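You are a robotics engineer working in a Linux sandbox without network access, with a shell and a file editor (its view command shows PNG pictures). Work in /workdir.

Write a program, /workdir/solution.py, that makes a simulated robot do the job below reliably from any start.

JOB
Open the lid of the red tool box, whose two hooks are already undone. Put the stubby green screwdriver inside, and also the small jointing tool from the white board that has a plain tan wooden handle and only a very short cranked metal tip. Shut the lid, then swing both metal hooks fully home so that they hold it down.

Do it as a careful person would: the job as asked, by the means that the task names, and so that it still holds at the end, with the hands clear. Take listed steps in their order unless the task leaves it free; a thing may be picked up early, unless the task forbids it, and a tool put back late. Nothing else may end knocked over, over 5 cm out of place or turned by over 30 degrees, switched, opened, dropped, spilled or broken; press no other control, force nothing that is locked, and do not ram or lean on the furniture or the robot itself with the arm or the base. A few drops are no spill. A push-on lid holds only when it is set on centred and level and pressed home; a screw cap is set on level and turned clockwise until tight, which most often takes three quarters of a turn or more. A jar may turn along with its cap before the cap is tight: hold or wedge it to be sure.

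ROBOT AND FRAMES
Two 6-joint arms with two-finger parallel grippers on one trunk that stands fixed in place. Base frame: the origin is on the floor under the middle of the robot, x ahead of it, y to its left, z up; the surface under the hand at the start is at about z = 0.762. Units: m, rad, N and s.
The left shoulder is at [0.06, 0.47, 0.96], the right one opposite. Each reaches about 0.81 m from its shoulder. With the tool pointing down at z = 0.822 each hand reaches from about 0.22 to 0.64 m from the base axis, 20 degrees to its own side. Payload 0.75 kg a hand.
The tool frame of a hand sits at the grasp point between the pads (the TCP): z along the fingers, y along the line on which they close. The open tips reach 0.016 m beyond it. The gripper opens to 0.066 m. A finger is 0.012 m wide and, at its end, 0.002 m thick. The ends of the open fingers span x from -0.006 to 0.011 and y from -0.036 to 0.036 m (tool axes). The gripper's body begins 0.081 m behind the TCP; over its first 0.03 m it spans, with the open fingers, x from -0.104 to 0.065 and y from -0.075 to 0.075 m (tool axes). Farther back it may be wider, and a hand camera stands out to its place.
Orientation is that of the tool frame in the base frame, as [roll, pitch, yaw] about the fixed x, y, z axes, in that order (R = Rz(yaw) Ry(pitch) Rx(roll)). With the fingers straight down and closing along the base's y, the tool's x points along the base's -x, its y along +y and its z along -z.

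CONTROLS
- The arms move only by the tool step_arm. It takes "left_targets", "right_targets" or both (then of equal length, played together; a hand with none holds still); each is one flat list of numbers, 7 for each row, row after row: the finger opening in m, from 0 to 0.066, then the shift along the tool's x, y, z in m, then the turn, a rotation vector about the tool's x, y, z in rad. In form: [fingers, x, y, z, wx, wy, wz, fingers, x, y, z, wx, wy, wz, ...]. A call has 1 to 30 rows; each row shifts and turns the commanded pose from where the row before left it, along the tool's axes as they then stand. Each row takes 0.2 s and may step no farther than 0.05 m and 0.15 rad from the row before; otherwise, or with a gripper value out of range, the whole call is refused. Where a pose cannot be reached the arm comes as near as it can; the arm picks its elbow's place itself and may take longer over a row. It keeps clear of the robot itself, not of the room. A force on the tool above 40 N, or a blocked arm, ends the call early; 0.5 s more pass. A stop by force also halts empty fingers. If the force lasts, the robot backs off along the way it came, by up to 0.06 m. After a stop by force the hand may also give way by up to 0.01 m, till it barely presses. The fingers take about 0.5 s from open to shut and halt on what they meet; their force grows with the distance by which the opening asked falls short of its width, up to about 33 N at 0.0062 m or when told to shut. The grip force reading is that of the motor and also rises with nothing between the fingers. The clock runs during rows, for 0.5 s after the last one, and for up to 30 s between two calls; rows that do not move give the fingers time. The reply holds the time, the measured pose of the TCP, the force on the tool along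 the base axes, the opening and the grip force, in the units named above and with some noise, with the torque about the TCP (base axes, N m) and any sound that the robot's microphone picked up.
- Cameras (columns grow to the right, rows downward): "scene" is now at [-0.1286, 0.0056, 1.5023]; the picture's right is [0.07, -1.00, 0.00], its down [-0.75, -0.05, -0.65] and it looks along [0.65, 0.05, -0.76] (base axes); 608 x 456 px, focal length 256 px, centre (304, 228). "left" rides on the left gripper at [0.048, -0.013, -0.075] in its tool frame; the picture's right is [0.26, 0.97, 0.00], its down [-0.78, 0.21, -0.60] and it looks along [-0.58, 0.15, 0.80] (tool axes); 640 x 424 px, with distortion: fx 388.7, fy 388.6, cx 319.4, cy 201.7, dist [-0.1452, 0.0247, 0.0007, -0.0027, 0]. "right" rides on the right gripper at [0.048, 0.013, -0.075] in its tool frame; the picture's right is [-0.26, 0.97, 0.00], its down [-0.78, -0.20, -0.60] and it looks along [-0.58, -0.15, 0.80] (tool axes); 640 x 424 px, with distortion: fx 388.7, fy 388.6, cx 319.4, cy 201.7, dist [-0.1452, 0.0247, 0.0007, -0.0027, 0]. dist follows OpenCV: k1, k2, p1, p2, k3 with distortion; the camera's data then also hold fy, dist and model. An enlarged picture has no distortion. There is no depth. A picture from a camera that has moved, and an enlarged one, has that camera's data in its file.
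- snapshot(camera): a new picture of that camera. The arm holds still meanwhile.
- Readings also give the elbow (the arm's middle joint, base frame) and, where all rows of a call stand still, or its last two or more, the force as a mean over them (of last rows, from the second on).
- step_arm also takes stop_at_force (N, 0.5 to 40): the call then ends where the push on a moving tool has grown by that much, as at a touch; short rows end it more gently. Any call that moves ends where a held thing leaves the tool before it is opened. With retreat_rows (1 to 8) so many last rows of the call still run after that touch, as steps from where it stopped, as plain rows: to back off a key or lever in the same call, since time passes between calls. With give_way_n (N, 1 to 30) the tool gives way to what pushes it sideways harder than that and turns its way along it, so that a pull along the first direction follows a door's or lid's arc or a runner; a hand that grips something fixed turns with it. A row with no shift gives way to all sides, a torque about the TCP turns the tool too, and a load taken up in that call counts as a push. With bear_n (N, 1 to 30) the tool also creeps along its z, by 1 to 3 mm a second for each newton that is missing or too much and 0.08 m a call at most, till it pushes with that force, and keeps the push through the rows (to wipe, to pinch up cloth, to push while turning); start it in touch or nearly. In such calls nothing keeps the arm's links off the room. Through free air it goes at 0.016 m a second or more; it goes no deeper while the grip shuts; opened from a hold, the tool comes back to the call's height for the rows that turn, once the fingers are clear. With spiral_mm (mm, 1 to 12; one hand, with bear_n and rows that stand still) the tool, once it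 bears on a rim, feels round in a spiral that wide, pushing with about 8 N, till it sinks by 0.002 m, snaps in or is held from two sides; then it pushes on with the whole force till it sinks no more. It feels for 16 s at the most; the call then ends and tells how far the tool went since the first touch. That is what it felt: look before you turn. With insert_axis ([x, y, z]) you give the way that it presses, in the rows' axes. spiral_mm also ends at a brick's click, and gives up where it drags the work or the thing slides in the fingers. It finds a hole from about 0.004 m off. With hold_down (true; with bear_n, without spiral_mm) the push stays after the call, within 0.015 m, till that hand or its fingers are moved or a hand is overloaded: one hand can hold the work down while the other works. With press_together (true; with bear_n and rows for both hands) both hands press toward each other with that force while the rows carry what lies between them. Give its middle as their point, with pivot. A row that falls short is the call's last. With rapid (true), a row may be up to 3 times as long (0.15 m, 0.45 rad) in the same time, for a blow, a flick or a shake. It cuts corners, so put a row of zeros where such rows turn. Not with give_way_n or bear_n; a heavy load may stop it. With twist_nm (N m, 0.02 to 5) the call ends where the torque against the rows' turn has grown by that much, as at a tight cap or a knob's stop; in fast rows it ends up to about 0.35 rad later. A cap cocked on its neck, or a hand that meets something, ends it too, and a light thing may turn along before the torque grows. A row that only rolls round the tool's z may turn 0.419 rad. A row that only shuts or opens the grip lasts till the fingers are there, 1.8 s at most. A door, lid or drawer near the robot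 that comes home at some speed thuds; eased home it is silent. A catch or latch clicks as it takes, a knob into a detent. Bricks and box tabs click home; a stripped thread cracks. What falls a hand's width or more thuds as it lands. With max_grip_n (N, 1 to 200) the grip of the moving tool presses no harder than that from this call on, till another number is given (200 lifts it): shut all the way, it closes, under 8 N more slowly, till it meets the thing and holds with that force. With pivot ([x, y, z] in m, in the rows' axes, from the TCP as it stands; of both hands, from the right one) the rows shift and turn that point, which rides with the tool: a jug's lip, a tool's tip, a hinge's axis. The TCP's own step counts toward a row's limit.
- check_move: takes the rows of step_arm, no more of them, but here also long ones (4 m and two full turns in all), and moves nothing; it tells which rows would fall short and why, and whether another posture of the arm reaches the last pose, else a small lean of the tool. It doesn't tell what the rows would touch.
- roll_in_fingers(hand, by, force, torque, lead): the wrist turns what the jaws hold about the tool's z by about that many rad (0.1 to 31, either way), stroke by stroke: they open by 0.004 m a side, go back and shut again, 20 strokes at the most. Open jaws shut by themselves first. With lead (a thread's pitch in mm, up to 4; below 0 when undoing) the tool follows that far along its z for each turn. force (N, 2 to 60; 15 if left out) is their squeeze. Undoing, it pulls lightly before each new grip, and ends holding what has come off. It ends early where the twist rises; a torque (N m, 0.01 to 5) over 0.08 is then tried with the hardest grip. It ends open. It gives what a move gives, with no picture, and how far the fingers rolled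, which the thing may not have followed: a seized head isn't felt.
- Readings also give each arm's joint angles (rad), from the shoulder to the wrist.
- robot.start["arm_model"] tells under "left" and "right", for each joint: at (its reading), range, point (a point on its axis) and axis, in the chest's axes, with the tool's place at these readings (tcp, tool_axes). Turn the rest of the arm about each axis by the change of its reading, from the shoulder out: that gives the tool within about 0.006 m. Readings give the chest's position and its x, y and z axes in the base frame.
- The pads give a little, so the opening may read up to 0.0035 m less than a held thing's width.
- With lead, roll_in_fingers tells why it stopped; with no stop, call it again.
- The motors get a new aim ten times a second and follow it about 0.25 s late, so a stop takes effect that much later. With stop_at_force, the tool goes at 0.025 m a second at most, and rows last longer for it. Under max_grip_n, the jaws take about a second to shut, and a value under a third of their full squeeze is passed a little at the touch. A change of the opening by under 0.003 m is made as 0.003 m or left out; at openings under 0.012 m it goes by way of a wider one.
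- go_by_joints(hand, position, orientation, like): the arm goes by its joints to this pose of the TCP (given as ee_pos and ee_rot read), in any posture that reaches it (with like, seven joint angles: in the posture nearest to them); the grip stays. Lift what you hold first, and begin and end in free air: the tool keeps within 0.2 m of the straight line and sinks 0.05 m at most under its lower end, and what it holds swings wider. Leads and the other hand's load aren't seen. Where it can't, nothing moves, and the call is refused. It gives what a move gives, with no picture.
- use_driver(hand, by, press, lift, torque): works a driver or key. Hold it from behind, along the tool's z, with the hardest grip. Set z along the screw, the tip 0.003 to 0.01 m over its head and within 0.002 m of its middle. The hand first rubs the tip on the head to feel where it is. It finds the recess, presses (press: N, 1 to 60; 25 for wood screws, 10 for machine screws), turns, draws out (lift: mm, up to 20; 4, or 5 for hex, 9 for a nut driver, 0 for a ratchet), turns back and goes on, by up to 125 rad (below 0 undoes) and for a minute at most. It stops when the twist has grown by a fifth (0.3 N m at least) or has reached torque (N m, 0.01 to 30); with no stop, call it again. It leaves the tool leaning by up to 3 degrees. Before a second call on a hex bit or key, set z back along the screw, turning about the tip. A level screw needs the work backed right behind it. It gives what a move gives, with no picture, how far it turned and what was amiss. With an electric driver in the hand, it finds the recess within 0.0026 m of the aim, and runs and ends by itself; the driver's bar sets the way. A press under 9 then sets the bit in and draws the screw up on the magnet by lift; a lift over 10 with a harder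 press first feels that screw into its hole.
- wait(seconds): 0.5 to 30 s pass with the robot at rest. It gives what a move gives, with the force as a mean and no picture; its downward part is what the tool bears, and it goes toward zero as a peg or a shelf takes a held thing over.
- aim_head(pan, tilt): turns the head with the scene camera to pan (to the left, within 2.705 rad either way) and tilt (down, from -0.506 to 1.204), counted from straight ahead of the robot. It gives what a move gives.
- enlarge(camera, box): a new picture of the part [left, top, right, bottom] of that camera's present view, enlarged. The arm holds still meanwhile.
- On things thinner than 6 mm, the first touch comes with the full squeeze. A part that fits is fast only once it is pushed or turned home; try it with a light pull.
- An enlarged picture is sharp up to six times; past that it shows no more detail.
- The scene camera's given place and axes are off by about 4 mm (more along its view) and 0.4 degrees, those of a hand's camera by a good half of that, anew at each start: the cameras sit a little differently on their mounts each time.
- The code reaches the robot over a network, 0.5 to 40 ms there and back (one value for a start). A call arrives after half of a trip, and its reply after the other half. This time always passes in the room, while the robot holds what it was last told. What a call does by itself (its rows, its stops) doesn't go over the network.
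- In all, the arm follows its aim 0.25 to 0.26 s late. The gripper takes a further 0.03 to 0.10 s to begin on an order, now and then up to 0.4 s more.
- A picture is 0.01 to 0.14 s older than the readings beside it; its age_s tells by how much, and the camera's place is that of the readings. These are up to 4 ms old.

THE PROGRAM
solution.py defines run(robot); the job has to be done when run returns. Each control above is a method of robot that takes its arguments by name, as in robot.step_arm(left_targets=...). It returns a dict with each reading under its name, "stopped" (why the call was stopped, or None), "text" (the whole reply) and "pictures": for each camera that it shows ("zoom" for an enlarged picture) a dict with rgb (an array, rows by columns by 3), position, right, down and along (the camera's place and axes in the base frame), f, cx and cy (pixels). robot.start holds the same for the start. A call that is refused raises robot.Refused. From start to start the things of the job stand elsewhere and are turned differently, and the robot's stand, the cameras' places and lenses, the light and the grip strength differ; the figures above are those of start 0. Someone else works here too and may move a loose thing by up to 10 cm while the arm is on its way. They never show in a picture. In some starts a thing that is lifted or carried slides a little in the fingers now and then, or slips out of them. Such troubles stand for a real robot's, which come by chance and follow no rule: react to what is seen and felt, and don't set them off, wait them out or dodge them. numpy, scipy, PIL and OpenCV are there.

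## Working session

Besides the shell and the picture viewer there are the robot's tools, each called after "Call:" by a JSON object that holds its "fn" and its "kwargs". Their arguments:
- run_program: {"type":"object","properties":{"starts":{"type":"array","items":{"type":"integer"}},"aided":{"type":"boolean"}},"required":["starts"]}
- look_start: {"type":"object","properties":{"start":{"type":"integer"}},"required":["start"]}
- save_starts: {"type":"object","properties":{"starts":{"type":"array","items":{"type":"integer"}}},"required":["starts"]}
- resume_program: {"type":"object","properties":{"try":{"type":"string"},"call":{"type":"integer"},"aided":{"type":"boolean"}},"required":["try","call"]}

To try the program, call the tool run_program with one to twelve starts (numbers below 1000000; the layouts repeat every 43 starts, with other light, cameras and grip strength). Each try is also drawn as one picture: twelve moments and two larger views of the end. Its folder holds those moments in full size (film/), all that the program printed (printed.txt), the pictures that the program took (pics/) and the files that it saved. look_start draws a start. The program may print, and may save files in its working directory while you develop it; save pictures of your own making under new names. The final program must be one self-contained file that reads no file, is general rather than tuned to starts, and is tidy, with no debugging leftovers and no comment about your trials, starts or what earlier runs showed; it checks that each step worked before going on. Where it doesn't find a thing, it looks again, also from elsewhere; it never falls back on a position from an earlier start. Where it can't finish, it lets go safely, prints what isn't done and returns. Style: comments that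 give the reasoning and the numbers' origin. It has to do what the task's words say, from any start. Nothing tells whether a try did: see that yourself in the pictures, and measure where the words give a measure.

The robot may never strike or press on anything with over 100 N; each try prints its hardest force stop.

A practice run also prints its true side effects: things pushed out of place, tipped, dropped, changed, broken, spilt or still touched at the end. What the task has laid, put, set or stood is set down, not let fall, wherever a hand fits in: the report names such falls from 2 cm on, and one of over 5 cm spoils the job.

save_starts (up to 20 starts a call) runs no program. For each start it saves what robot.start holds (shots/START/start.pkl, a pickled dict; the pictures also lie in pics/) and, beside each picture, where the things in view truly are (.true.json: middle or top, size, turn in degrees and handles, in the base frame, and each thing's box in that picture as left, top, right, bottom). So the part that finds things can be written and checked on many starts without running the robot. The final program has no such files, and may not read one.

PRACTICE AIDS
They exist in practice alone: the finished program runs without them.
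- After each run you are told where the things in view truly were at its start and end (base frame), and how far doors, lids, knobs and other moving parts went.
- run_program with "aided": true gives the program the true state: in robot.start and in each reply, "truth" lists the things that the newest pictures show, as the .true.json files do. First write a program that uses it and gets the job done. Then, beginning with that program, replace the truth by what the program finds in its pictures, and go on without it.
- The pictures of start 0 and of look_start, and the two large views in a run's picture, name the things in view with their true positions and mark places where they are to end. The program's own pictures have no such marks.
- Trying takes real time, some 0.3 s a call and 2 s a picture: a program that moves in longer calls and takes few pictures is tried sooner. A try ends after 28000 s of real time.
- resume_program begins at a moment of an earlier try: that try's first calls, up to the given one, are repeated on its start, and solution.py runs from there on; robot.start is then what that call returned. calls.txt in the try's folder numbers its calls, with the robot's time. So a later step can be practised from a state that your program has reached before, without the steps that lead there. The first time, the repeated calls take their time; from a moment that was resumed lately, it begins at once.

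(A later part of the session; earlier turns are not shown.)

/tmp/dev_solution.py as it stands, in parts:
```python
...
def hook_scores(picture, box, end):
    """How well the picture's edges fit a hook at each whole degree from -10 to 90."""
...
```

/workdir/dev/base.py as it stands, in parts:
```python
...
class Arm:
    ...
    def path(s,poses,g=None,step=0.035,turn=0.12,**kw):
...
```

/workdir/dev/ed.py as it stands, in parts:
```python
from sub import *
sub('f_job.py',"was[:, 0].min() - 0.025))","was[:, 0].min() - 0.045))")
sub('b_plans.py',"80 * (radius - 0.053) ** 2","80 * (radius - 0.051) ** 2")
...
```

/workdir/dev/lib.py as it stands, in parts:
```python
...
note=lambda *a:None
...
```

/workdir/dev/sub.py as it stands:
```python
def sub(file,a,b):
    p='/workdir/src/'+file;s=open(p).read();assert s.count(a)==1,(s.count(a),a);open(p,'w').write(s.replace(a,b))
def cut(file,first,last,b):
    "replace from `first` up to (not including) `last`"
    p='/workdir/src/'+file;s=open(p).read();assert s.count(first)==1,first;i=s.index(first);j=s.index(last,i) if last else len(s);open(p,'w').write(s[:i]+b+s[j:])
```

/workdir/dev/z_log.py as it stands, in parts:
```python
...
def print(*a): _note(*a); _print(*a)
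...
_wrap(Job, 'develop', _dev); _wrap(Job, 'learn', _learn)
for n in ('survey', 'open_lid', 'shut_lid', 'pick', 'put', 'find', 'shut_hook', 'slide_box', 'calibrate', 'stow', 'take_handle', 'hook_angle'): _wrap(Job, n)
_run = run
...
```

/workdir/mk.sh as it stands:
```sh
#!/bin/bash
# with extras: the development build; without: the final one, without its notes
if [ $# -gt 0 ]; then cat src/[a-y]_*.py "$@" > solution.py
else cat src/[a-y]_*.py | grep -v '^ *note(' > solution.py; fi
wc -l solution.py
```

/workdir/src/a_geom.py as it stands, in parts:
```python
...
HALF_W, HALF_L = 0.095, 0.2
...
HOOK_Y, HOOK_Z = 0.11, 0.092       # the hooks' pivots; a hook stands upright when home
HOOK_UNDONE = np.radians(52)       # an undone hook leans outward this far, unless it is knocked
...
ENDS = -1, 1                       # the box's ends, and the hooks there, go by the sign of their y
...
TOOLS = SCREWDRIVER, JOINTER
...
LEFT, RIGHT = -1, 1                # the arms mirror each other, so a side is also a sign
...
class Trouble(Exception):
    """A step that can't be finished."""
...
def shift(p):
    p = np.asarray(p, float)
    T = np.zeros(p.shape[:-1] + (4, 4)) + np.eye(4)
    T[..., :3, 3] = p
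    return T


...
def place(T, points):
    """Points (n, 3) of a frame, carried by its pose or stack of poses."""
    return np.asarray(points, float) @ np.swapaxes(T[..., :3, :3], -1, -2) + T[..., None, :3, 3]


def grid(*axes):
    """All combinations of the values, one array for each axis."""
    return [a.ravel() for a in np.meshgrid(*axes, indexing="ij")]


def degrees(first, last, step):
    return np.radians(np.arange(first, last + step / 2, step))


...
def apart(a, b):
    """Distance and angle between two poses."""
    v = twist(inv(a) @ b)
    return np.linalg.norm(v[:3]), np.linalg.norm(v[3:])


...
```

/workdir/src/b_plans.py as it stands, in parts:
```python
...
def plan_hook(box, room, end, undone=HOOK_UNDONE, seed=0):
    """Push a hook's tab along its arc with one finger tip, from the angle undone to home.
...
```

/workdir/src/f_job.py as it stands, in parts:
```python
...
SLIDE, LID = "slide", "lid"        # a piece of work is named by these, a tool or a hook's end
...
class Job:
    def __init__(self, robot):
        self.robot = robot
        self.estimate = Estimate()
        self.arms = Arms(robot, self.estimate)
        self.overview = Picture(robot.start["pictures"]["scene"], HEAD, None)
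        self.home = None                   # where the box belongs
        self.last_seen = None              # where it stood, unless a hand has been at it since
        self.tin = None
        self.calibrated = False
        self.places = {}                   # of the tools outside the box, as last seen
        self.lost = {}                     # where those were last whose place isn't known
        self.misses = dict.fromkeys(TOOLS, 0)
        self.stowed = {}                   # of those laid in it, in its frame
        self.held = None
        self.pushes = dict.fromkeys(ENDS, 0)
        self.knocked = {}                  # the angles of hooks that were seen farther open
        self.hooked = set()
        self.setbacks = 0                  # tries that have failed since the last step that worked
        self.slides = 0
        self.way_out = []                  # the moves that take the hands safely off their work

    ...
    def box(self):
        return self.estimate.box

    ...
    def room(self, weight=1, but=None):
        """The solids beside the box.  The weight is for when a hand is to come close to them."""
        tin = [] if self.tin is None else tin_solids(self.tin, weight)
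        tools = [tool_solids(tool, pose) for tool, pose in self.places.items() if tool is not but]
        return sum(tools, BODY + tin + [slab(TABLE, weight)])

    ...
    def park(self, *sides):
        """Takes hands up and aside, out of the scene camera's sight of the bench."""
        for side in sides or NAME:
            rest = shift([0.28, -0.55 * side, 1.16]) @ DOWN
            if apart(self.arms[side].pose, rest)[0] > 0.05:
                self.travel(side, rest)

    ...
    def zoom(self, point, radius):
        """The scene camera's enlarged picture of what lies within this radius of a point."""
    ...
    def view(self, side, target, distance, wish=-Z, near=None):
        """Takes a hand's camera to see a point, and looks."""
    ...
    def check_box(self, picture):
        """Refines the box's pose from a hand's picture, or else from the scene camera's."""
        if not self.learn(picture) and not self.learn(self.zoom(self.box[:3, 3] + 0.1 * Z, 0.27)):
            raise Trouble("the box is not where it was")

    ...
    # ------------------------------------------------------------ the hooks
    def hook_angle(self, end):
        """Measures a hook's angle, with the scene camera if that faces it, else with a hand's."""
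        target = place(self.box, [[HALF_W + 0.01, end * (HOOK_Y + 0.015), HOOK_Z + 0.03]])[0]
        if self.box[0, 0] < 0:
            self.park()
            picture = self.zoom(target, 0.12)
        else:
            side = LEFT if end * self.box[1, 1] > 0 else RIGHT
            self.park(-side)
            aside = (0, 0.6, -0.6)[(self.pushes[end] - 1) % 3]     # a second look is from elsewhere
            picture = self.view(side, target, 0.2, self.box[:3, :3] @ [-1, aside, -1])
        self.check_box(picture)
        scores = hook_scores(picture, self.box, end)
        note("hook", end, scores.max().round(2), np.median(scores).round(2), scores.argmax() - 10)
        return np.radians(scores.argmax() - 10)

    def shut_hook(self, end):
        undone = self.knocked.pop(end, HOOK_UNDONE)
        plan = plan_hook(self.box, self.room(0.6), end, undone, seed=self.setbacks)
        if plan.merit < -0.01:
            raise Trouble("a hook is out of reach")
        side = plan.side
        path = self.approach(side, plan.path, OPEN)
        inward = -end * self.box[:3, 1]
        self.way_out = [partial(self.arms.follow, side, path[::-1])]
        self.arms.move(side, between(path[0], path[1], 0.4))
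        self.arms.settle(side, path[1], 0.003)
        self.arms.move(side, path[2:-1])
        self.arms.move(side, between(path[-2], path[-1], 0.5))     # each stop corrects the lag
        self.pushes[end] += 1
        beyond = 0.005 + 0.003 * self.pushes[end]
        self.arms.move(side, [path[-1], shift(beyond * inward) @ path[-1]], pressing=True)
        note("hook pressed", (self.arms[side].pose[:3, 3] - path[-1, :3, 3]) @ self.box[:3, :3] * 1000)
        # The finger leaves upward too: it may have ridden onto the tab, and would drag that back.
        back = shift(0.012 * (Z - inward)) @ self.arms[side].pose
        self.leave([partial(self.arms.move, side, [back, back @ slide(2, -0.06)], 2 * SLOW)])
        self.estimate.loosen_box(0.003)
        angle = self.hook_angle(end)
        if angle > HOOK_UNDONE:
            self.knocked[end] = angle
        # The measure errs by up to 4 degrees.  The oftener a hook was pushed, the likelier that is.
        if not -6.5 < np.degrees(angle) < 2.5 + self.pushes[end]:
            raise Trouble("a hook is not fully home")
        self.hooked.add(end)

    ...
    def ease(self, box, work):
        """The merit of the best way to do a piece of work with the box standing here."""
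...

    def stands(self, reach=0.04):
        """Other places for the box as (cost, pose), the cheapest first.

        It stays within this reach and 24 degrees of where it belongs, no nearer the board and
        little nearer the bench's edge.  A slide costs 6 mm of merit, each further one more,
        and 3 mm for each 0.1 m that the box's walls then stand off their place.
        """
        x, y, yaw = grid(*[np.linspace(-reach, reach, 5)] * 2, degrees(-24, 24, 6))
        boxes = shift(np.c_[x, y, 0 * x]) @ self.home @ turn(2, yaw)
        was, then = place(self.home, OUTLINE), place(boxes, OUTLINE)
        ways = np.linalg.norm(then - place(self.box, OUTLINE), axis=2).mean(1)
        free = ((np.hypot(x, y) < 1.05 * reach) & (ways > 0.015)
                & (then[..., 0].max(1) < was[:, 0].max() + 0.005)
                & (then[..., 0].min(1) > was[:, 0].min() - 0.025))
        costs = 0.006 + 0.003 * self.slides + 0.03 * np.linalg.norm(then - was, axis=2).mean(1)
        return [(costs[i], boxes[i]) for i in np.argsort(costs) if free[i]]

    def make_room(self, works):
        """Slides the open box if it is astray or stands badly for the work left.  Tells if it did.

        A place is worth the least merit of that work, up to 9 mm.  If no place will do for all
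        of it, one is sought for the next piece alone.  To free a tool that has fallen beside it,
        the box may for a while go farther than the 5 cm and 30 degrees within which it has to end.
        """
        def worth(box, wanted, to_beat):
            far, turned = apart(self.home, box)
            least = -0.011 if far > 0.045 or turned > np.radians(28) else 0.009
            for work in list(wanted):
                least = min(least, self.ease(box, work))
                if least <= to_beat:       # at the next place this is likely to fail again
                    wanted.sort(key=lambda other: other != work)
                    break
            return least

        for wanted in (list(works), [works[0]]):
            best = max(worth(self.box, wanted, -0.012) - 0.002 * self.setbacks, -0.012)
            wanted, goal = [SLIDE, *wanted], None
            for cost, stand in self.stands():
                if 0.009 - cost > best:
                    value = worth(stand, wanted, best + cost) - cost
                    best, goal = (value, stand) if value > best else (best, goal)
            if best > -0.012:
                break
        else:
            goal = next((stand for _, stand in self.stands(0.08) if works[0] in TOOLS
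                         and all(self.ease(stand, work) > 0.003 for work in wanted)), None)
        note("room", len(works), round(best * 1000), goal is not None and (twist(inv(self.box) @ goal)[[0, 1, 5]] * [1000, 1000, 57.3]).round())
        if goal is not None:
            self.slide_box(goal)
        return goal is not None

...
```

```bash
cd /workdir; cat hk.sh; for r in 041 042 043 044 045 047; do grep -H "^\[[0-9]*\] hook -\?1 " runs/${r}_*/notes.txt | awk '{print $1,$3,$4,$5,$6}' | sed 's/runs\///; s/\/notes.txt:\[[0-9]*\]//' ; done | awk '{k=$1; a[k]=a[k]" | "$2" "$3" "$4" "$5} END{for(k in a) print k, a[k]}' | sort; grep -n "def hook_scores" -A32 src/c_sight.py
```

```text
for d in /workdir/runs/$1_*; do echo -n "$(basename $d) L$(( ${d##*start} % 43 )) "; grep "hook pressed\|\] hook -\?1 " $d/notes.txt | sed 's/.*pressed//; s/.*hook -\?1 [0-9.]* [0-9.]* / -> /' | awk '{gsub(/[][]/,""); if ($1=="->") printf "%s | ", $2; else printf "(%.0f %.0f %.0f) ", $1,$2,$3}'; echo; done
041_start258  | -1 0.43 0.25 -1 | 1 0.48 0.3 -1
041_start263  | -1 0.58 0.3 1 | 1 0.61 0.24 1
041_start268  | -1 0.52 0.25 -1 | 1 0.45 0.29 1
041_start270  | -1 0.54 0.29 1 | 1 0.59 0.21 1
041_start271  | -1 0.51 0.25 0 | 1 0.51 0.33 -1
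041_start274  | -1 0.51 0.24 0 | 1 0.49 0.26 1
041_start278  | -1 0.46 0.29 2 | 1 0.47 0.31 0
041_start283  | -1 0.49 0.24 2 | 1 0.48 0.33 3
041_start292  | -1 0.41 0.25 1 | 1 0.5 0.22 -1
041_start308  | -1 0.62 0.27 1 | 1 0.46 0.21 2
041_start320  | -1 0.62 0.27 1 | 1 0.46 0.26 79 | 1 0.46 0.26 74 | 1 0.47 0.26 81 | 1 0.47 0.26 81
042_start264  | -1 0.5 0.3 1 | 1 0.52 0.24 0
042_start272  | -1 0.63 0.29 0 | 1 0.47 0.23 1
042_start280  | -1 0.57 0.3 1 | 1 0.59 0.25 2
042_start281  | -1 0.51 0.22 -2 | 1 0.52 0.36 -1
042_start288  | -1 0.63 0.28 0 | 1 0.48 0.2 1
042_start295  | -1 0.56 0.3 1 | 1 0.6 0.26 1
042_start297  | -1 0.42 0.24 0 | 1 0.5 0.26 1
042_start314  | -1 0.5 0.25 0 | 1 0.51 0.4 1
042_start320  | -1 0.61 0.27 1 | 1 0.44 0.19 2
042_start321  | -1 0.42 0.27 1 | 1 0.5 0.29 12 | 1 0.4 0.3 18 | 1 0.49 0.3 17 | 1 0.52 0.33 -2
042_start335  | -1 0.41 0.27 0 | 1 0.51 0.22 1
043_start314  | -1 0.45 0.27 1 | 1 0.5 0.35 -4
043_start321  | -1 0.39 0.26 0 | 1 0.49 0.32 3
043_start337  | -1 0.53 0.2 0 | 1 0.44 0.3 2
043_start341  | -1 0.45 0.25 0 | 1 0.45 0.3 -1
043_start344  | -1 0.51 0.23 1 | 1 0.49 0.32 0
043_start359  | -1 0.43 0.26 1 | 1 0.4 0.25 4
043_start369  | -1 0.52 0.27 1 | 1 0.48 0.33 -2
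043_start373  | -1 0.49 0.25 0 | 1 0.49 0.28 1
044_start346  | -1 0.57 0.27 0 | 1 0.5 0.24 1
044_start348  | -1 0.46 0.23 1 | 1 0.5 0.34 -3
044_start350  | -1 0.52 0.31 3 | 1 0.47 0.26 -2
044_start352  | -1 0.61 0.26 0 | 1 0.46 0.21 1
044_start354  | -1 0.47 0.23 0 | 1 0.5 0.3 0
044_start361  | -1 0.61 0.27 1 | 1 0.49 0.19 1
044_start364  | -1 0.45 0.28 0 | 1 0.45 0.32 1
044_start365  | -1 0.52 0.27 1 | 1 0.52 0.37 2
044_start367  | -1 0.5 0.21 1 | 1 0.45 0.29 1
044_start375  | -1 0.61 0.29 1 | 1 0.58 0.21 0
044_start378  | -1 0.45 0.26 0 | 1 0.52 0.23 -1
044_start383  | -1 0.43 0.26 1 | 1 0.48 0.26 0
047_start1038  | -1 0.48 0.28 4 | 1 0.56 0.22 -1 | -1 0.44 0.27 -6
209:def hook_scores(picture, box, end):
210-    """How well the picture's edges fit a hook at each whole degree from -10 to 90."""
211-    maps = picture.edge_maps(1)
212-    scores = []
213-    for angle in degrees(-10, 90, 1):
214-        T = box @ hook_pose(end, angle)
215-        edges = [cuboid_edges(T, low, high, picture.eye, 0.002)
216-                 for low, high in HOOK_PARTS * [1, end, 1]]
217-        points, ways = (np.concatenate(e) for e in zip(*edges))
218-        scores.append(picture.edge_strength(maps, points, ways).mean())
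219-    return np.array(scores)
220-
221-
222-# ---------------------------------------------------------------- what is truly where
223-class Estimate:
224-    """A Kalman filter for the box's pose, the errors of cameras and arms, and the lid's angle.
225-
226-    The hands lie some degrees from where their motors say.  An offset on each joint accounts
227-    for that, and every picture of the box, whose shape is known, tells something about them.
228-    """
229-    BOX = slice(0, 3)
230-    MOUNT = {HEAD: slice(3, 9), LEFT: slice(9, 15), RIGHT: slice(15, 21)}
231-    JOINTS = {LEFT: slice(21, 27), RIGHT: slice(27, 33)}
232-    LID = 33
233-
234-    def __init__(self):
235-        self.x = np.zeros(34)
236-        head = [0.004, 0.004, 0.006] + [0.007] * 3
237-        hand = [0.002] * 3 + [0.004] * 3
238-        offsets = [0.014, 0.008, 0.012, 0.035, 0.028, 0.035]       # the wrist's are the larger
239-        self.P = np.diag(np.r_[1, 1, 1, head, hand, hand, offsets, offsets, 0] ** 2)
240-        self.random = np.random.default_rng(0)
241-grep: runs/045_*/notes.txt: No such file or directory
```

```bash
cd /workdir; cat dev/sub.py; cat dev/m4.py; cat > /tmp/ed1.py <<'EOF'
import sys; sys.path.insert(0,'/workdir/dev')
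from sub import *
cut('f_job.py', '    def hook_angle(self, end):', '        return np.radians(scores.argmax() - 10)', '''    def hook_views(self, end):
        """Pictures of a hook: the scene camera's if that faces it, then a hand's from three sides."""
        target = place(self.box, [[HALF_W + 0.01, end * (HOOK_Y + 0.015), HOOK_Z + 0.03]])[0]
        if self.box[0, 0] < 0:
            self.park()
            yield self.zoom(target, 0.12)
        side = LEFT if end * self.box[1, 1] > 0 else RIGHT
        self.park(-side)
        for aside in 0, 0.6, -0.6:
            with suppress(Unseen):
                yield self.view(side, target, 0.2, self.box[:3, :3] @ [-1, aside, -1])

    def check_hook(self, end):
        """Looks that a hook is home.  As one picture errs by up to 4 degrees, more get a say.

        The oftener a hook was pushed, the likelier it is that a few degrees are such an error.
        """
        scores = np.zeros(len(HOOK_ANGLES))
        for picture in self.hook_views(end):
            self.check_box(picture)
            scores += hook_scores(picture, self.box, end)
            note("hook", end, scores.max().round(2), np.median(scores).round(2), scores.argmax() - 10)
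            if -6.5 < np.degrees(HOOK_ANGLES[scores.argmax()]) < 2.5 + self.pushes[end]:
                return
        self.undone[end] = max(HOOK_ANGLES[scores.argmax()], HOOK_UNDONE)
        raise Trouble("a hook is not fully home")
''')
EOF
sed -n 1,40p dev/sub.py >/dev/null; grep -n "HOOK_UNDONE" src/*.py
```

```text
def sub(file,a,b):
    p='/workdir/src/'+file;s=open(p).read();assert s.count(a)==1,(s.count(a),a);open(p,'w').write(s.replace(a,b))
def cut(file,first,last,b):
    "replace from `first` up to (not including) `last`"
    p='/workdir/src/'+file;s=open(p).read();assert s.count(first)==1,first;i=s.index(first);j=s.index(last,i) if last else len(s);open(p,'w').write(s[:i]+b+s[j:])
from lib import *
import lib
class J(Job):
    def __init__(j,s):
        j.estimate=Estimate();j.home=boxT(s);j.estimate.set_box(j.home,0.001);sd,jt,j.tin=things(s);j.tin=np.array(j.tin)
        j.places={SCREWDRIVER:sd,JOINTER:jt};j.stowed={};j.estimate.set_lid(LID_OPEN);j.misses=dict.fromkeys(TOOLS,0);j.setbacks=0;j.slides=0;j.n={}
    def ease(j,box,w):
        t=time.time();r=Job.ease(j,box,w);k=getattr(w,'name',w);a=j.n.setdefault(k,[0,0]);a[0]+=1;a[1]+=round(time.time()-t,1);return r
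    def slide_box(j,goal):
        print('   goal',((goal-j.home)[:2,3]*1000).round(),np.degrees(yaw_of(inv(j.home)@goal)).round(),[round(Job.ease(j,goal,w)*1000) for w in (SLIDE,LID,*j.places,*ENDS)]);j.slides+=1
        j.estimate.set_box(goal,0.001)
if __name__=='__main__':
  for s in (eval(sys.argv[2]) if sys.argv[2:] else [0,4,6,10,21,23,25,20,39,2])[int(sys.argv[1])::2]:
    j=J(s);t=time.time();print(s,[round(Job.ease(j,j.box,w)*1000) for w in (LID,*TOOLS,*ENDS)])
    works=(*TOOLS,LID,*ENDS)
    for k in range(3):
        while j.make_room(works[k:]): print('   before',getattr(works[k],'name',works[k]))
        j.places.pop(works[k],0)
    print('  ','%.0fs'%(time.time()-t),{k:v[0] for k,v in j.n.items()},flush=True)
src/a_geom.py:33:HOOK_UNDONE = np.radians(52)       # an undone hook leans outward this far, unless it is knocked
src/b_plans.py:82:def plan_hook(box, room, end, undone=HOOK_UNDONE, seed=0):
src/f_job.py:520:        undone = self.knocked.pop(end, HOOK_UNDONE)
src/f_job.py:541:        if angle > HOOK_UNDONE:
```

```bash
cd /workdir; cp -r src /tmp/src_v1; cat > /tmp/ed1.py <<'EOF'
import sys; sys.path.insert(0,'/workdir/dev')
from sub import *
cut('f_job.py', '    def hook_angle(self, end):', '    def shut_hook(self, end):', '''    def hook_views(self, end):
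        """Pictures of a hook: the scene camera's if that faces it, then a hand's from three sides."""
        target = place(self.box, [[HALF_W + 0.01, end * (HOOK_Y + 0.015), HOOK_Z + 0.03]])[0]
        if self.box[0, 0] < 0:
            self.park()
            yield self.zoom(target, 0.12)
        side = LEFT if end * self.box[1, 1] > 0 else RIGHT
        self.park(-side)
        for aside in 0, 0.6, -0.6:
            with suppress(Unseen):
                yield self.view(side, target, 0.2, self.box[:3, :3] @ [-1, aside, -1])

    def check_hook(self, end):
        """Looks that a hook is home.  One picture errs by up to 4 degrees, so more may have a say.

        The oftener a hook was pushed, the likelier it is that a few degrees are such an error.
        """
        scores = np.zeros(len(HOOK_ANGLES))
        for picture in self.hook_views(end):
            self.check_box(picture)
            scores += hook_scores(picture, self.box, end)
            note("hook", end, scores.max().round(2), np.median(scores).round(2), scores.argmax() - 10)
            if -6.5 < np.degrees(HOOK_ANGLES[scores.argmax()]) < 2.5 + self.pushes[end]:
                return
        self.undone[end] = max(HOOK_ANGLES[scores.argmax()], HOOK_UNDONE)
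        raise Trouble("a hook is not fully home")

''')
cut('f_job.py', '        angle = self.hook_angle(end)', '        self.hooked.add(end)', '        self.check_hook(end)\n')
sub('f_job.py', '''        undone = self.knocked.pop(end, HOOK_UNDONE)
        plan = plan_hook(self.box, self.room(0.6), end, undone, seed=self.setbacks)
''', '''        plan = plan_hook(self.box, self.room(0.6), end, self.undone[end], seed=self.setbacks)
''')
sub('f_job.py', '''        self.knocked = {}                  # the angles of hooks that were seen farther open
''', '''        self.undone = dict.fromkeys(ENDS, HOOK_UNDONE)     # the most that each hook stands open
''')
sub('c_sight.py', '''    """How well the picture's edges fit a hook at each whole degree from -10 to 90."""''', '''    """How well the picture's edges fit a hook at each of HOOK_ANGLES."""''')
sub('c_sight.py', 'for angle in degrees(-10, 90, 1):', 'for angle in HOOK_ANGLES:')
sub('c_sight.py', 'def hook_scores(picture, box, end):', 'HOOK_ANGLES = degrees(-10, 90, 1)\n\n\ndef hook_scores(picture, box, end):')
cut('f_job.py', '    def stands(self, reach=0.04):', '        boxes = shift(', '''    def stands(self, shifts=(-0.02, 0, 0.02)):
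        """Other places for the box as (cost, pose), the cheapest first.

        It stays within these shifts and 24 degrees of where it belongs, no nearer the board and
        little nearer the bench's edge.  That leaves 2 cm for what the pushes on the hooks add.
        A slide costs 6 mm of merit, each further one more, and 3 mm for each 0.1 m that the
        box's walls then stand off their place.
        """
        x, y, yaw = grid(shifts, shifts, degrees(-24, 24, 6))
''')
sub('f_job.py', '''        free = ((np.hypot(x, y) < 1.05 * reach) & (ways > 0.015)
                & (then[..., 0].max(1) < was[:, 0].max() + 0.005)
''', '''        free = ((ways > 0.015) & (then[..., 0].max(1) < was[:, 0].max() + 0.005)
''')
sub('f_job.py', 'far > 0.045 or', 'far > 0.04 or')
sub('f_job.py', '''            goal = next((stand for _, stand in self.stands(0.08) if works[0] in TOOLS
                         and all(self.ease(stand, work) > 0.003 for work in wanted)), None)
''', '''            wider = self.stands(np.linspace(-0.08, 0.08, 5)) if works[0] in TOOLS else []
            goal = next((stand for _, stand in wider
                         if all(self.ease(stand, work) > 0.003 for work in wanted)), None)
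''')
EOF
python /tmp/ed1.py; sed -i "s/'hook_angle')/'check_hook')/" dev/z_log.py; ./mk.sh dev/z_log.py; grep -n "^def degrees" -A3 src/a_geom.py; cd dev; (OMP_NUM_THREADS=1 python m4.py 0 "[6,4,20,21,0,10,23,25]" > /tmp/m0.txt 2>&1 &) ; OMP_NUM_THREADS=1 python m4.py 1 "[6,4,20,21,0,10,23,25]" > /tmp/m1.txt 2>&1; sleep 20; cat /tmp/m0.txt /tmp/m1.txt
```

```text
2187 solution.py
125:def degrees(first, last, step):
126-    return np.radians(np.arange(first, last + step / 2, step))
127-
128-
Still running in the background as job /tmp/bash_jobs.1000/ed4ea474b8e9 (pid 17789).
```

```bash
cat /tmp/m0.txt /tmp/m1.txt; pgrep -f m4.py
```

```text
6 [18, 4, 2, -35, 12]
   goal [-20.  20.] -18.0 [25, 10, 12, 10, 11, 5]
   before screwdriver
   115s {'screwdriver': 11, 'jointer': 7, 'lid': 8, -1: 27, 'slide': 6, 1: 22}
20 [9, 10, 2, 3, -6]
   112s {'screwdriver': 2, 'jointer': 4, 'lid': 6, -1: 6, 1: 117, 'slide': 3}
0 [21, -1000, 16, 25, 3]
   goal [0. 0.] 6.0 [26, 18, 10, 17, 25, 12]
   before screwdriver
   54s {'screwdriver': 3, 'slide': 1, 'jointer': 3, 'lid': 4, -1: 4, 1: 4}
23 [17, 4, 18, 25, -19]
   goal [-20.   0.] 12.0 [26, 19, 11, 18, 25, 11]
   before screwdriver
   59s {'screwdriver': 6, 'jointer': 7, 'lid': 8, -1: 8, 1: 21, 'slide': 5}
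4 [15, -16, 18, 25, -30]
   goal [0. 0.] 18.0 [26, 13, 11, 18, 25, 11]
   before screwdriver
   68s {'screwdriver': 8, 'slide': 6, 'jointer': 8, 'lid': 9, -1: 9, 1: 27}
21 [10, -1000, 17, 25, -19]
   goal [-20.   0.] 24.0 [-3, 9, 11, 17, 23, 2]
   before screwdriver
   85s {'screwdriver': 19, 'slide': 6, 'jointer': 4, 'lid': 5, -1: 5, 1: 29}
10 [21, -1000, 17, 25, -39]
   goal [0. 0.] 24.0 [23, 21, 11, 17, 25, 13]
   before screwdriver
   344s {'screwdriver': 32, 'slide': 7, 'jointer': 4, 'lid': 5, -1: 5, 1: 5}
25 [10, -4, 18, 25, -64]
   goal [-20.   0.] 18.0 [26, 9, 10, 12, 13, 18]
   before screwdriver
   91s {'screwdriver': 7, 'jointer': 8, 'lid': 10, -1: 7, 1: 29, 'slide': 6}
```

```bash
cd /workdir/dev; cat h7.py; cat lib.py | head -30; grep -h "room" ../runs/04[1-6]_start{321,364,278,1000,1007,1013,1019,1026,1031,1044,1051,1059,1066,1070}/notes.txt 2>/dev/null | head -30; python -c "
for s in (321,364,278,1000,1007,1013,1019,1026,1031,1044,1051,1059,1066,1070): print(s,s%43,end='; ')"
```

```text
from lib import *
from m4 import J
j=J(20); j.places={}
for dx,dy in [(-20,-20),(-30,-20),(-20,-30),(-40,0),(-30,0),(0,-30)][int(sys.argv[1])::2]:
    line='%d %d'%(dx,dy)
    for yaw in (-12,-6,0,6,12,18):
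        b=shift([dx/1000,dy/1000,0])@j.home@turn(2,np.radians(yaw))
        P=[plan_hook(b,j.room(0.6),e) for e in ENDS]
        line+=' | %3.0f %3.0f%s'%(P[0].merit*1000+5,P[1].merit*1000+5,NAME[P[1].side][0])
    print(line,flush=True)
import sys,time,pickle,glob,json,os
exec(''.join(open(f).read() for f in sorted(glob.glob('/workdir/src/[a-y]_*.py'))))
from util import true_box,start_truth,montage,label,loadpic
np.set_printoptions(precision=3,suppress=True,linewidth=160)
def boxT(s):
    c,B=true_box(s);T=shift(c);T[:3,:3]=B;return T
def things(s):
    T=start_truth(s);a=T['stubby screwdriver']['centre']
    return shift(a)@turn(2,-np.pi/2)@shift([-0.0215,0,0.0005]),shift([a[0]+0.294,a[1]-0.643,0.791])@turn(2,np.radians(67))@shift([-0.0155,0.0275,0]),a[:2]
def motors_of(r,side):
    T=shift(r[NAME[side]+'_ee_pos']);T[:3,:3]=Rotation.from_euler('xyz',r[NAME[side]+'_ee_rot']).as_matrix();return joints(side,T)[0]
def mkpic(data,cam,r):
    p=Picture(data,cam,motors_of(r,cam) if cam else None)
    b=[arm_balls(s,motors_of(r,s),r[NAME[s]+'_grip_width']) for s in(LEFT,RIGHT)];p.mask(*(np.concatenate(x) for x in zip(*b)));return p
def dots(im,p,P,col=(0,255,0),r=1):
    for u,v in p.pixels(P):cv2.circle(im,(int(u*16),int(v*16)),r*12,col,-1,cv2.LINE_AA,4)
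def show(p):
    im=p.rgb.copy();im[cv2.morphologyEx(np.uint8(p.free>0.99),cv2.MORPH_GRADIENT,np.ones((2,2)))>0]=(0,255,255);return im
note=lambda *a:None
def entries(run):
    return pickle.load(open(glob.glob(f'/workdir/runs/{run}/log.pkl')[0],'rb'))
def epic(e):
    d=dict(e['data']);d['rgb']=cv2.imdecode(e['jpg'],1);p=Picture(d,e['camera'],e['motors']);p.pose=e['pose']
    h,w=p.free.shape;p.free=np.unpackbits(e['free'])[:h*w].reshape(h,w).astype(np.float32);return p
def truepose(e,tool):
    if tool is SCREWDRIVER:
        t=e['truth']['stubby screwdriver'];return shift(t['centre'])@turn(2,np.radians(t['yaw']))@shift([-0.0195,0,0.0005])
    t=e['truth']['short jointer'];return shift(t['centre'])@turn(2,np.radians(t['yaw']))@shift([-0.02,0.0173,-0.001])@turn(2,-0.089)
def topview(p,T,hx,hy,res):
    A,B=np.meshgrid(np.arange(*hx,res),-np.arange(*hy,res))
[58] room 5 -5 False
[91] room 4 -5 False
[121] room 3 -5 [-16.  -8.   1.]
[146] room 3 -1 False
[58] room 5 -5 False
[89] room 4 -7 [-16.  -8.   1.]
[114] room 4 -1 False
[147] room 3 -1 False
[58] room 5 -5 [-22.  -8.   0.]
[83] room 5 0 False
[116] room 4 0 False
[150] room 3 1 False
[57] room 5 0 False
[90] room 4 0 False
[122] room 3 0 False
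321 20; 364 20; 278 20; 1000 11; 1007 18; 1013 24; 1019 30; 1026 37; 1031 42; 1044 12; 1051 19; 1059 27; 1066 34; 1070 38; 
```

```bash
cd /workdir; cat > /tmp/ed2.py <<'EOF'
import sys; sys.path.insert(0,'/workdir/dev')
from sub import *
cut('f_job.py', '        A place is worth the least merit', '            wanted, goal = [SLIDE', '''        A place is worth the least merit of that work, up to 9 mm; at the present one a lack counts
        double, as a shut box offers no wall to take it by.  If no place will do for all the work,
        one is sought for the next piece alone.  To free a tool that has fallen beside it, the box
        may for a while go farther than the 5 cm and 30 degrees within which it has to end.
        """
        def worth(box, wanted, to_beat):
            least = 0.009
            for work in list(wanted):
                least = min(least, self.ease(box, work))
                if least <= to_beat:       # at the next place this is likely to fail again
                    wanted.sort(key=lambda other: other != work)
                    break
            return least

        far, turned = apart(self.home, self.box)
        most = -0.011 if far > 0.04 or turned > np.radians(28) else 0.009
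        for wanted in (list(works), [works[0]]):
            present = worth(self.box, wanted, -0.012)
            best = max(min(present, 2 * present, most) - 0.002 * self.setbacks, -0.012)
''')
sub('f_job.py', 'if plan.merit < -0.01:', 'if plan.merit < -0.015:')
EOF
python /tmp/ed2.py; ./mk.sh dev/z_log.py; grep -n "def make_room" -A48 src/f_job.py; python -c "print([(s,s%43) for s in (436,450,479,493,430,434,440,451,453,455)])"
```

```text
2190 solution.py
581:    def make_room(self, works):
582-        """Slides the open box if it is astray or stands badly for the work left.  Tells if it did.
583-
584-        A place is worth the least merit of that work, up to 9 mm; at the present one a lack counts
585-        double, as a shut box offers no wall to take it by.  If no place will do for all the work,
586-        one is sought for the next piece alone.  To free a tool that has fallen beside it, the box
587-        may for a while go farther than the 5 cm and 30 degrees within which it has to end.
588-        """
589-        def worth(box, wanted, to_beat):
590-            least = 0.009
591-            for work in list(wanted):
592-                least = min(least, self.ease(box, work))
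593-                if least <= to_beat:       # at the next place this is likely to fail again
594-                    wanted.sort(key=lambda other: other != work)
595-                    break
596-            return least
597-
598-        far, turned = apart(self.home, self.box)
599-        most = -0.011 if far > 0.04 or turned > np.radians(28) else 0.009
600-        for wanted in (list(works), [works[0]]):
601-            present = worth(self.box, wanted, -0.012)
602-            best = max(min(present, 2 * present, most) - 0.002 * self.setbacks, -0.012)
603-            wanted, goal = [SLIDE, *wanted], None
604-            for cost, stand in self.stands():
605-                if 0.009 - cost > best:
606-                    value = worth(stand, wanted, best + cost) - cost
607-                    best, goal = (value, stand) if value > best else (best, goal)
608-            if best > -0.012:
609-                break
610-        else:
611-            wider = self.stands(np.linspace(-0.08, 0.08, 5)) if works[0] in TOOLS else []
612-            goal = next((stand for _, stand in wider
613-                         if all(self.ease(stand, work) > 0.003 for work in wanted)), None)
614-        note("room", len(works), round(best * 1000), goal is not None and (twist(inv(self.box) @ goal)[[0, 1, 5]] * [1000, 1000, 57.3]).round())
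615-        if goal is not None:
616-            self.slide_box(goal)
617-        return goal is not None
618-
619-    def slide_box(self, goal):
620-        first, paths = self.box, {}
621-        self.slides += 1
622-        for _, side, opening, path in plan_slide(first, goal, self.room()):
623-            path = paths[side] = self.approach(side, self.box @ inv(first) @ path, opening)
624-            self.way_out = [partial(self.arms.open, side, opening), *self.way_out,
625-                            partial(self.arms.back_off, side)]
626-            self.arms.move(side, between(path[0], path[1], 0.5))
627-            self.arms.settle(side, path[1])
628-            self.arms.grip(side, 0, 20)
629-            note("pinch", side, self.arms[side].width, (place(inv(self.box) @ self.arms[side].pose, [TIP])[0] * 1000).round())
[(436, 6), (450, 20), (479, 6), (493, 20), (430, 0), (434, 4), (440, 10), (451, 21), (453, 23), (455, 25)]
```

Call:
{"fn": "run_program", "kwargs": {"starts": [436,450,479,493,430,434,440,451,453,455], "aided": true}}

```text
start 436: the program ran to its end; ended at 525 s after 209 calls; force stops 0; side effects: none; picture: runs/048_start436/film.png
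truly, at the start (base frame, m): tool box lid middle [0.415, -0.211, 0.915], turned to -0.0 degrees (shut 0.0, open 105.0); stubby screwdriver middle [0.43, 0.16, 0.939], turned -90.0 degrees; tool box middle [0.415, -0.211, 0.822], turned 127.0 degrees; short jointer middle [0.724, -0.483, 0.792], turned 67.0 degrees; right tool box hook middle [0.414, -0.034, 0.87], turned to 50.4 degrees (shut 0.0, open 80.0); left tool box hook middle [0.584, -0.264, 0.87], turned to 50.2 degrees (shut 0.0, open 80.0); lid middle [0.43, 0.16, 0.921], turned -90.0 degrees; emulsion tin middle [0.43, 0.16, 0.84], turned -90.0 degrees
truly, at the end (base frame, m): tool box lid middle [0.391, -0.216, 0.915], turned to -0.0 degrees (shut 0.0, open 105.0); tool box middle [0.391, -0.216, 0.822], turned 114.0 degrees; right tool box hook middle [0.438, -0.065, 0.889], turned to 0.0 degrees (shut 0.0, open 80.0); left tool box hook middle [0.535, -0.282, 0.889], turned to 0.0 degrees (shut 0.0, open 80.0)
truly, parts that move: tool box lid turns from 0 (shut) to 105 (open) degrees: -0 at the start, -0 to 105 on the way, -0 at the end; right tool box hook turns from 0 (shut) to 80 (open) degrees: 50.4 at the start, -0 to 52.5 on the way, 0 at the end; left tool box hook turns from 0 (shut) to 80 (open) degrees: 50.2 at the start, -0 to 51.9 on the way, 0 at the end; safety drawer slides from 0 (shut) to 330 (open) mm: 0 at the start, 0 to 0 on the way, 0 at the end; fixings drawer slides from 0 (shut) to 330 (open) mm: 0 at the start, 0 to 0 on the way, 0 at the end
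Both tools are in the box, the lid is shut and both hooks are home. The box stands 1.7 cm from its place.

start 450: the program ran to its end; ended at 495 s after 207 calls; force stops 0; side effects: none; picture: runs/048_start450/film.png
truly, at the start (base frame, m): tool box lid middle [0.446, -0.123, 0.915], turned to -0.0 degrees (shut 0.0, open 105.0); stubby screwdriver middle [0.48, 0.21, 0.939], turned -90.0 degrees; tool box middle [0.446, -0.123, 0.822], turned 103.0 degrees; short jointer middle [0.774, -0.433, 0.792], turned 67.0 degrees; lid middle [0.48, 0.21, 0.921], turned -90.0 degrees; emulsion tin middle [0.48, 0.21, 0.84], turned -90.0 degrees
truly, at the end (base frame, m): tool box lid middle [0.424, -0.138, 0.915], turned to -0.0 degrees (shut 0.0, open 105.0); tool box middle [0.423, -0.138, 0.822], turned 102.0 degrees; right tool box hook middle [0.5, 0.001, 0.889], turned to 0.0 degrees (shut 0.0, open 80.0); left tool box hook middle [0.551, -0.232, 0.889], turned to 0.0 degrees (shut 0.0, open 80.0)
truly, parts that move: tool box lid turns from 0 (shut) to 105 (open) degrees: -0 at the start, -0 to 105 on the way, -0 at the end; right tool box hook turns from 0 (shut) to 80 (open) degrees: 50.3 at the start, -0 to 52.1 on the way, 0 at the end; safety drawer slides from 0 (shut) to 330 (open) mm: 0 at the start, 0 to 0 on the way, 0 at the end; left tool box hook turns from 0 (shut) to 80 (open) degrees: 50.7 at the start, -0 to 52.1 on the way, 0 at the end; fixings drawer slides from 0 (shut) to 330 (open) mm: 0 at the start, 0 to 0 on the way, 0 at the end
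Both tools are in the box, the lid is shut and both hooks are home. The box stands 2.6 cm from its place.

start 479: the program ran to its end; ended at 437 s after 209 calls; force stops 5, the hardest at 40 N; side effects: none; picture: runs/048_start479/film.png
truly, at the start (base frame, m): tool box lid middle [0.415, -0.211, 0.915], turned to -0.0 degrees (shut 0.0, open 105.0); stubby screwdriver middle [0.43, 0.16, 0.939], turned -90.0 degrees; tool box middle [0.415, -0.211, 0.822], turned 127.0 degrees; short jointer middle [0.724, -0.483, 0.792], turned 67.0 degrees; lid middle [0.43, 0.16, 0.921], turned -90.0 degrees
truly, at the end (base frame, m): tool box lid middle [0.388, -0.215, 0.915], turned to -0.0 degrees (shut 0.0, open 105.0); tool box middle [0.388, -0.216, 0.822], turned 115.0 degrees; left tool box hook middle [0.533, -0.28, 0.889], turned to 0.0 degrees (shut 0.0, open 80.0); tan rag middle [0.613, -0.264, 0.765], its own corners [[0.638, -0.172, 0.768], [0.559, -0.294, 0.763], [0.64, -0.352, 0.767], [0.56, -0.232, 0.763]], 62% lying open; flat jointer middle [0.822, -0.344, 0.793], turned 6.0 degrees; bucket trowel middle [0.822, -0.204, 0.816], turned 161.0 degrees; safety drawer middle [0.485, -0.182, 0.634], slid to 0.0 (shut 0.0, open 0.33); pointing jointer middle [0.832, -0.526, 0.792], turned 33.0 degrees; notched spreader middle [0.906, -0.286, 0.785], turned 107.0 degrees; tongue trowel middle [0.898, -0.418, 0.799], turned 60.0 degrees; long jointer middle [0.857, -0.086, 0.81], turned -142.0 degrees; filler paddle middle [0.884, 0.011, 0.809], turned -160.0 degrees
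truly, parts that move: tool box lid turns from 0 (shut) to 105 (open) degrees: -0 at the start, -0 to 105 on the way, -0 at the end; left tool box hook turns from 0 (shut) to 80 (open) degrees: 50.2 at the start, -0 to 52.6 on the way, 0 at the end; right tool box hook turns from 0 (shut) to 80 (open) degrees: 50.4 at the start, 50.4 to 52.5 on the way, 52.5 at the end; safety drawer slides from 0 (shut) to 330 (open) mm: 0 at the start, 0 to 0 on the way, 0 at the end; fixings drawer slides from 0 (shut) to 330 (open) mm: 0 at the start, 0 to 0 on the way, 0 at the end
Trying again, as stopped in row 2 (right hand): the force on the tool passed its limit at 40 N (the readings are from after the stop); the commanded pose is now the measured one.
Trying again, as stopped in row 3 (right hand): the force on the tool passed its limit at 40 N (the readings are from after the stop); the commanded pose is now the measured one.
Trying again, as stopped in row 4 (right hand): the force on the tool passed its limit at 40 N (the readings are from after the stop); the commanded pose is now the measured one.
Trying again, as stopped in row 4 (right hand): the force on the tool passed its limit at 40 N (the readings are from after the stop); the commanded pose is now the measured one.
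Not done: swing the hooks home

start 493: the program ran to its end; ended at 538 s after 203 calls; force stops 0; side effects: none; picture: runs/048_start493/film.png
truly, at the start (base frame, m): tool box lid middle [0.446, -0.123, 0.915], turned to -0.0 degrees (shut 0.0, open 105.0); stubby screwdriver middle [0.48, 0.21, 0.939], turned -90.0 degrees; tool box middle [0.446, -0.123, 0.822], turned 103.0 degrees; short jointer middle [0.774, -0.433, 0.792], turned 67.0 degrees; lid middle [0.48, 0.21, 0.921], turned -90.0 degrees; emulsion tin middle [0.48, 0.21, 0.84], turned -90.0 degrees
truly, at the end (base frame, m): tool box lid middle [0.43, -0.142, 0.915], turned to -0.0 degrees (shut 0.0, open 105.0); tool box middle [0.429, -0.142, 0.822], turned 102.0 degrees; right tool box hook middle [0.506, -0.004, 0.889], turned to 0.0 degrees (shut 0.0, open 80.0); left tool box hook middle [0.557, -0.236, 0.889], turned to 0.0 degrees (shut 0.0, open 80.0)
truly, parts that move: tool box lid turns from 0 (shut) to 105 (open) degrees: -0 at the start, -0 to 105 on the way, -0 at the end; right tool box hook turns from 0 (shut) to 80 (open) degrees: 50.3 at the start, -0 to 51.9 on the way, 0 at the end; safety drawer slides from 0 (shut) to 330 (open) mm: 0 at the start, 0 to 0 on the way, 0 at the end; left tool box hook turns from 0 (shut) to 80 (open) degrees: 50.6 at the start, -0 to 51.8 on the way, 0 at the end; fixings drawer slides from 0 (shut) to 330 (open) mm: 0 at the start, 0 to 0 on the way, 0 at the end
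Both tools are in the box, the lid is shut and both hooks are home. The box stands 2.8 cm from its place.

start 430: the program ran to its end; ended at 520 s after 237 calls; force stops 0; side effects: none; picture: runs/048_start430/film.png
truly, at the start (base frame, m): tool box lid middle [0.407, 0.034, 0.915], turned to -0.0 degrees (shut 0.0, open 105.0); stubby screwdriver middle [0.38, 0.41, 0.939], turned -90.0 degrees; tool box middle [0.407, 0.034, 0.822], turned 73.0 degrees; short jointer middle [0.674, -0.233, 0.792], turned 67.0 degrees; lid middle [0.38, 0.41, 0.921], turned -90.0 degrees; emulsion tin middle [0.38, 0.41, 0.84], turned -90.0 degrees
truly, at the end (base frame, m): tool box lid middle [0.392, 0.04, 0.915], turned to -0.0 degrees (shut 0.0, open 105.0); tool box middle [0.392, 0.04, 0.822], turned 78.0 degrees; right tool box hook middle [0.518, 0.135, 0.889], turned to 0.0 degrees (shut 0.0, open 80.0); left tool box hook middle [0.47, -0.098, 0.889], turned to 0.0 degrees (shut 0.0, open 80.0); lid middle [0.38, 0.41, 0.921], turned -90.0 degrees; emulsion tin middle [0.38, 0.41, 0.84], turned -90.0 degrees
truly, parts that move: tool box lid turns from 0 (shut) to 105 (open) degrees: -0 at the start, -0 to 105 on the way, -0 at the end; left tool box hook turns from 0 (shut) to 80 (open) degrees: 50.3 at the start, -0 to 52 on the way, 0 at the end; right tool box hook turns from 0 (shut) to 80 (open) degrees: 50.5 at the start, -0 to 52.1 on the way, 0 at the end
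Trying again, as the jointer is not where it was.
Both tools are in the box, the lid is shut and both hooks are home. The box stands 2.1 cm from its place.

start 434: the program ran to its end; ended at 469 s after 218 calls; force stops 0; side effects: none; picture: runs/048_start434/film.png
truly, at the start (base frame, m): tool box lid middle [0.388, -0.139, 0.915], turned to -0.0 degrees (shut 0.0, open 105.0); stubby screwdriver middle [0.38, 0.21, 0.939], turned -90.0 degrees; tool box middle [0.388, -0.139, 0.822], turned 69.0 degrees; short jointer middle [0.674, -0.433, 0.792], turned 67.0 degrees; lid middle [0.38, 0.21, 0.921], turned -90.0 degrees; emulsion tin middle [0.38, 0.21, 0.84], turned -90.0 degrees
truly, at the end (base frame, m): tool box lid middle [0.384, -0.137, 0.915], turned to -0.0 degrees (shut 0.0, open 105.0); tool box middle [0.384, -0.137, 0.822], turned 86.0 degrees; right tool box hook middle [0.496, -0.025, 0.889], turned to 0.0 degrees (shut 0.0, open 80.0); left tool box hook middle [0.48, -0.263, 0.889], turned to 0.0 degrees (shut 0.0, open 80.0); lid middle [0.38, 0.21, 0.921], turned -90.0 degrees
truly, parts that move: tool box lid turns from 0 (shut) to 105 (open) degrees: -0 at the start, -0 to 105 on the way, -0 at the end; right tool box hook turns from 0 (shut) to 80 (open) degrees: 50.3 at the start, -0 to 52.1 on the way, 0 at the end; left tool box hook turns from 0 (shut) to 80 (open) degrees: 50.3 at the start, -0 to 52.1 on the way, 0 at the end
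Both tools are in the box, the lid is shut and both hooks are home. The box stands 0.3 cm from its place.

start 440: the program ran to its end; ended at 501 s after 216 calls; force stops 0; side effects: none; picture: runs/048_start440/film.png
truly, at the start (base frame, m): tool box lid middle [0.376, 0.058, 0.915], turned to -0.0 degrees (shut 0.0, open 105.0); stubby screwdriver middle [0.38, 0.36, 0.939], turned -90.0 degrees; tool box middle [0.376, 0.058, 0.822], turned 51.0 degrees; short jointer middle [0.674, -0.283, 0.792], turned 67.0 degrees; lid middle [0.38, 0.36, 0.921], turned -90.0 degrees; emulsion tin middle [0.38, 0.36, 0.84], turned -90.0 degrees
truly, at the end (base frame, m): tool box lid middle [0.382, 0.064, 0.915], turned to -0.0 degrees (shut 0.0, open 105.0); tool box middle [0.382, 0.064, 0.822], turned 75.0 degrees; right tool box hook middle [0.514, 0.151, 0.889], turned to 0.0 degrees (shut 0.0, open 80.0); left tool box hook middle [0.45, -0.079, 0.889], turned to 0.0 degrees (shut 0.0, open 80.0); lid middle [0.377, 0.364, 0.921], turned -92.0 degrees; emulsion tin middle [0.377, 0.364, 0.84], turned -92.0 degrees
truly, parts that move: tool box lid turns from 0 (shut) to 105 (open) degrees: -0 at the start, -0 to 105 on the way, -0 at the end; right tool box hook turns from 0 (shut) to 80 (open) degrees: 50.3 at the start, -0 to 54.8 on the way, 0 at the end; left tool box hook turns from 0 (shut) to 80 (open) degrees: 50.3 at the start, -0 to 52.4 on the way, 0 at the end
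Both tools are in the box, the lid is shut and both hooks are home. The box stands 0.5 cm from its place.

start 451: the program ran to its end; ended at 608 s after 273 calls; force stops 0; side effects: none; picture: runs/048_start451/film.png
truly, at the start (base frame, m): tool box lid middle [0.412, -0.232, 0.915], turned to -0.0 degrees (shut 0.0, open 105.0); stubby screwdriver middle [0.38, 0.11, 0.939], turned -90.0 degrees; tool box middle [0.412, -0.232, 0.822], turned 69.0 degrees; short jointer middle [0.674, -0.533, 0.792], turned 67.0 degrees; left tool box hook middle [0.459, -0.403, 0.869], turned to 50.3 degrees (shut 0.0, open 80.0); lid middle [0.38, 0.11, 0.921], turned -90.0 degrees; tan rag middle [0.563, -0.314, 0.765], its own corners [[0.588, -0.222, 0.769], [0.509, -0.344, 0.763], [0.59, -0.402, 0.767], [0.51, -0.282, 0.763]], 62% lying open
truly, at the end (base frame, m): tool box lid middle [0.394, -0.221, 0.915], turned to -0.0 degrees (shut 0.0, open 105.0); tool box middle [0.394, -0.221, 0.822], turned 93.0 degrees; right tool box hook middle [0.492, -0.096, 0.889], turned to 0.0 degrees (shut 0.0, open 80.0); left tool box hook middle [0.505, -0.334, 0.889], turned to 0.1 degrees (shut 0.0, open 80.0)
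truly, parts that move: tool box lid turns from 0 (shut) to 105 (open) degrees: -0 at the start, -0 to 105 on the way, -0 at the end; left tool box hook turns from 0 (shut) to 80 (open) degrees: 50.3 at the start, -0 to 52 on the way, 0.1 at the end; right tool box hook turns from 0 (shut) to 80 (open) degrees: 50.5 at the start, -0 to 52.1 on the way, 0 at the end; safety drawer slides from 0 (shut) to 330 (open) mm: 0 at the start, 0 to 0 on the way, 0 at the end
Trying again, as a hook is not fully home.
Trying again, as a hook is not fully home.
Both tools are in the box, the lid is shut and both hooks are home. The box stands 2.7 cm from its place.

start 453: the program ran to its end; ended at 470 s after 222 calls; force stops 0; side effects: none; picture: runs/048_start453/film.png
truly, at the start (base frame, m): tool box lid middle [0.366, -0.136, 0.915], turned to -0.0 degrees (shut 0.0, open 105.0); stubby screwdriver middle [0.38, 0.21, 0.939], turned -90.0 degrees; tool box middle [0.366, -0.136, 0.822], turned 69.0 degrees; short jointer middle [0.674, -0.433, 0.792], turned 67.0 degrees; left tool box hook middle [0.411, -0.307, 0.869], turned to 50.3 degrees (shut 0.0, open 80.0); lid middle [0.38, 0.21, 0.921], turned -90.0 degrees; emulsion tin middle [0.38, 0.21, 0.84], turned -90.0 degrees; tan rag middle [0.563, -0.213, 0.765], its own corners [[0.588, -0.122, 0.769], [0.509, -0.244, 0.763], [0.59, -0.302, 0.767], [0.51, -0.182, 0.763]], 62% lying open
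truly, at the end (base frame, m): tool box lid middle [0.35, -0.11, 0.915], turned to -0.0 degrees (shut 0.0, open 105.0); tool box middle [0.35, -0.11, 0.822], turned 80.0 degrees; right tool box hook middle [0.474, -0.011, 0.889], turned to 0.0 degrees (shut 0.0, open 80.0); left tool box hook middle [0.431, -0.246, 0.889], turned to 0.0 degrees (shut 0.0, open 80.0); lid middle [0.38, 0.21, 0.921], turned -90.0 degrees
truly, parts that move: tool box lid turns from 0 (shut) to 105 (open) degrees: -0 at the start, -0 to 105 on the way, -0 at the end; left tool box hook turns from 0 (shut) to 80 (open) degrees: 50.3 at the start, -0 to 52.1 on the way, 0 at the end; right tool box hook turns from 0 (shut) to 80 (open) degrees: 50.3 at the start, -0 to 52.2 on the way, 0 at the end
Both tools are in the box, the lid is shut and both hooks are home. The box stands 3.4 cm from its place.

start 455: the program ran to its end; ended at 491 s after 228 calls; force stops 0; side effects: none; picture: runs/048_start455/film.png
truly, at the start (base frame, m): tool box lid middle [0.445, -0.15, 0.915], turned to -0.0 degrees (shut 0.0, open 105.0); stubby screwdriver middle [0.38, 0.21, 0.939], turned -90.0 degrees; tool box middle [0.445, -0.15, 0.822], turned 80.0 degrees; short jointer middle [0.674, -0.433, 0.792], turned 67.0 degrees; lid middle [0.38, 0.21, 0.921], turned -90.0 degrees; emulsion tin middle [0.38, 0.21, 0.84], turned -90.0 degrees
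truly, at the end (base frame, m): tool box lid middle [0.423, -0.149, 0.915], turned to -0.0 degrees (shut 0.0, open 105.0); tool box middle [0.423, -0.149, 0.822], turned 97.0 degrees; right tool box hook middle [0.511, -0.018, 0.89], turned to 0.0 degrees (shut 0.0, open 80.0); left tool box hook middle [0.541, -0.254, 0.89], turned to 0.0 degrees (shut 0.0, open 80.0); lid middle [0.38, 0.21, 0.921], turned -90.0 degrees
truly, parts that move: tool box lid turns from 0 (shut) to 105 (open) degrees: -0 at the start, -0 to 105 on the way, -0 at the end; right tool box hook turns from 0 (shut) to 80 (open) degrees: 50.1 at the start, -0 to 52.5 on the way, 0 at the end; left tool box hook turns from 0 (shut) to 80 (open) degrees: 50.1 at the start, -0 to 52.8 on the way, 0 at the end; safety drawer slides from 0 (shut) to 330 (open) mm: 0 at the start, 0 to 0 on the way, 0 at the end
Both tools are in the box, the lid is shut and both hooks are home. The box stands 2.2 cm from its place.
```

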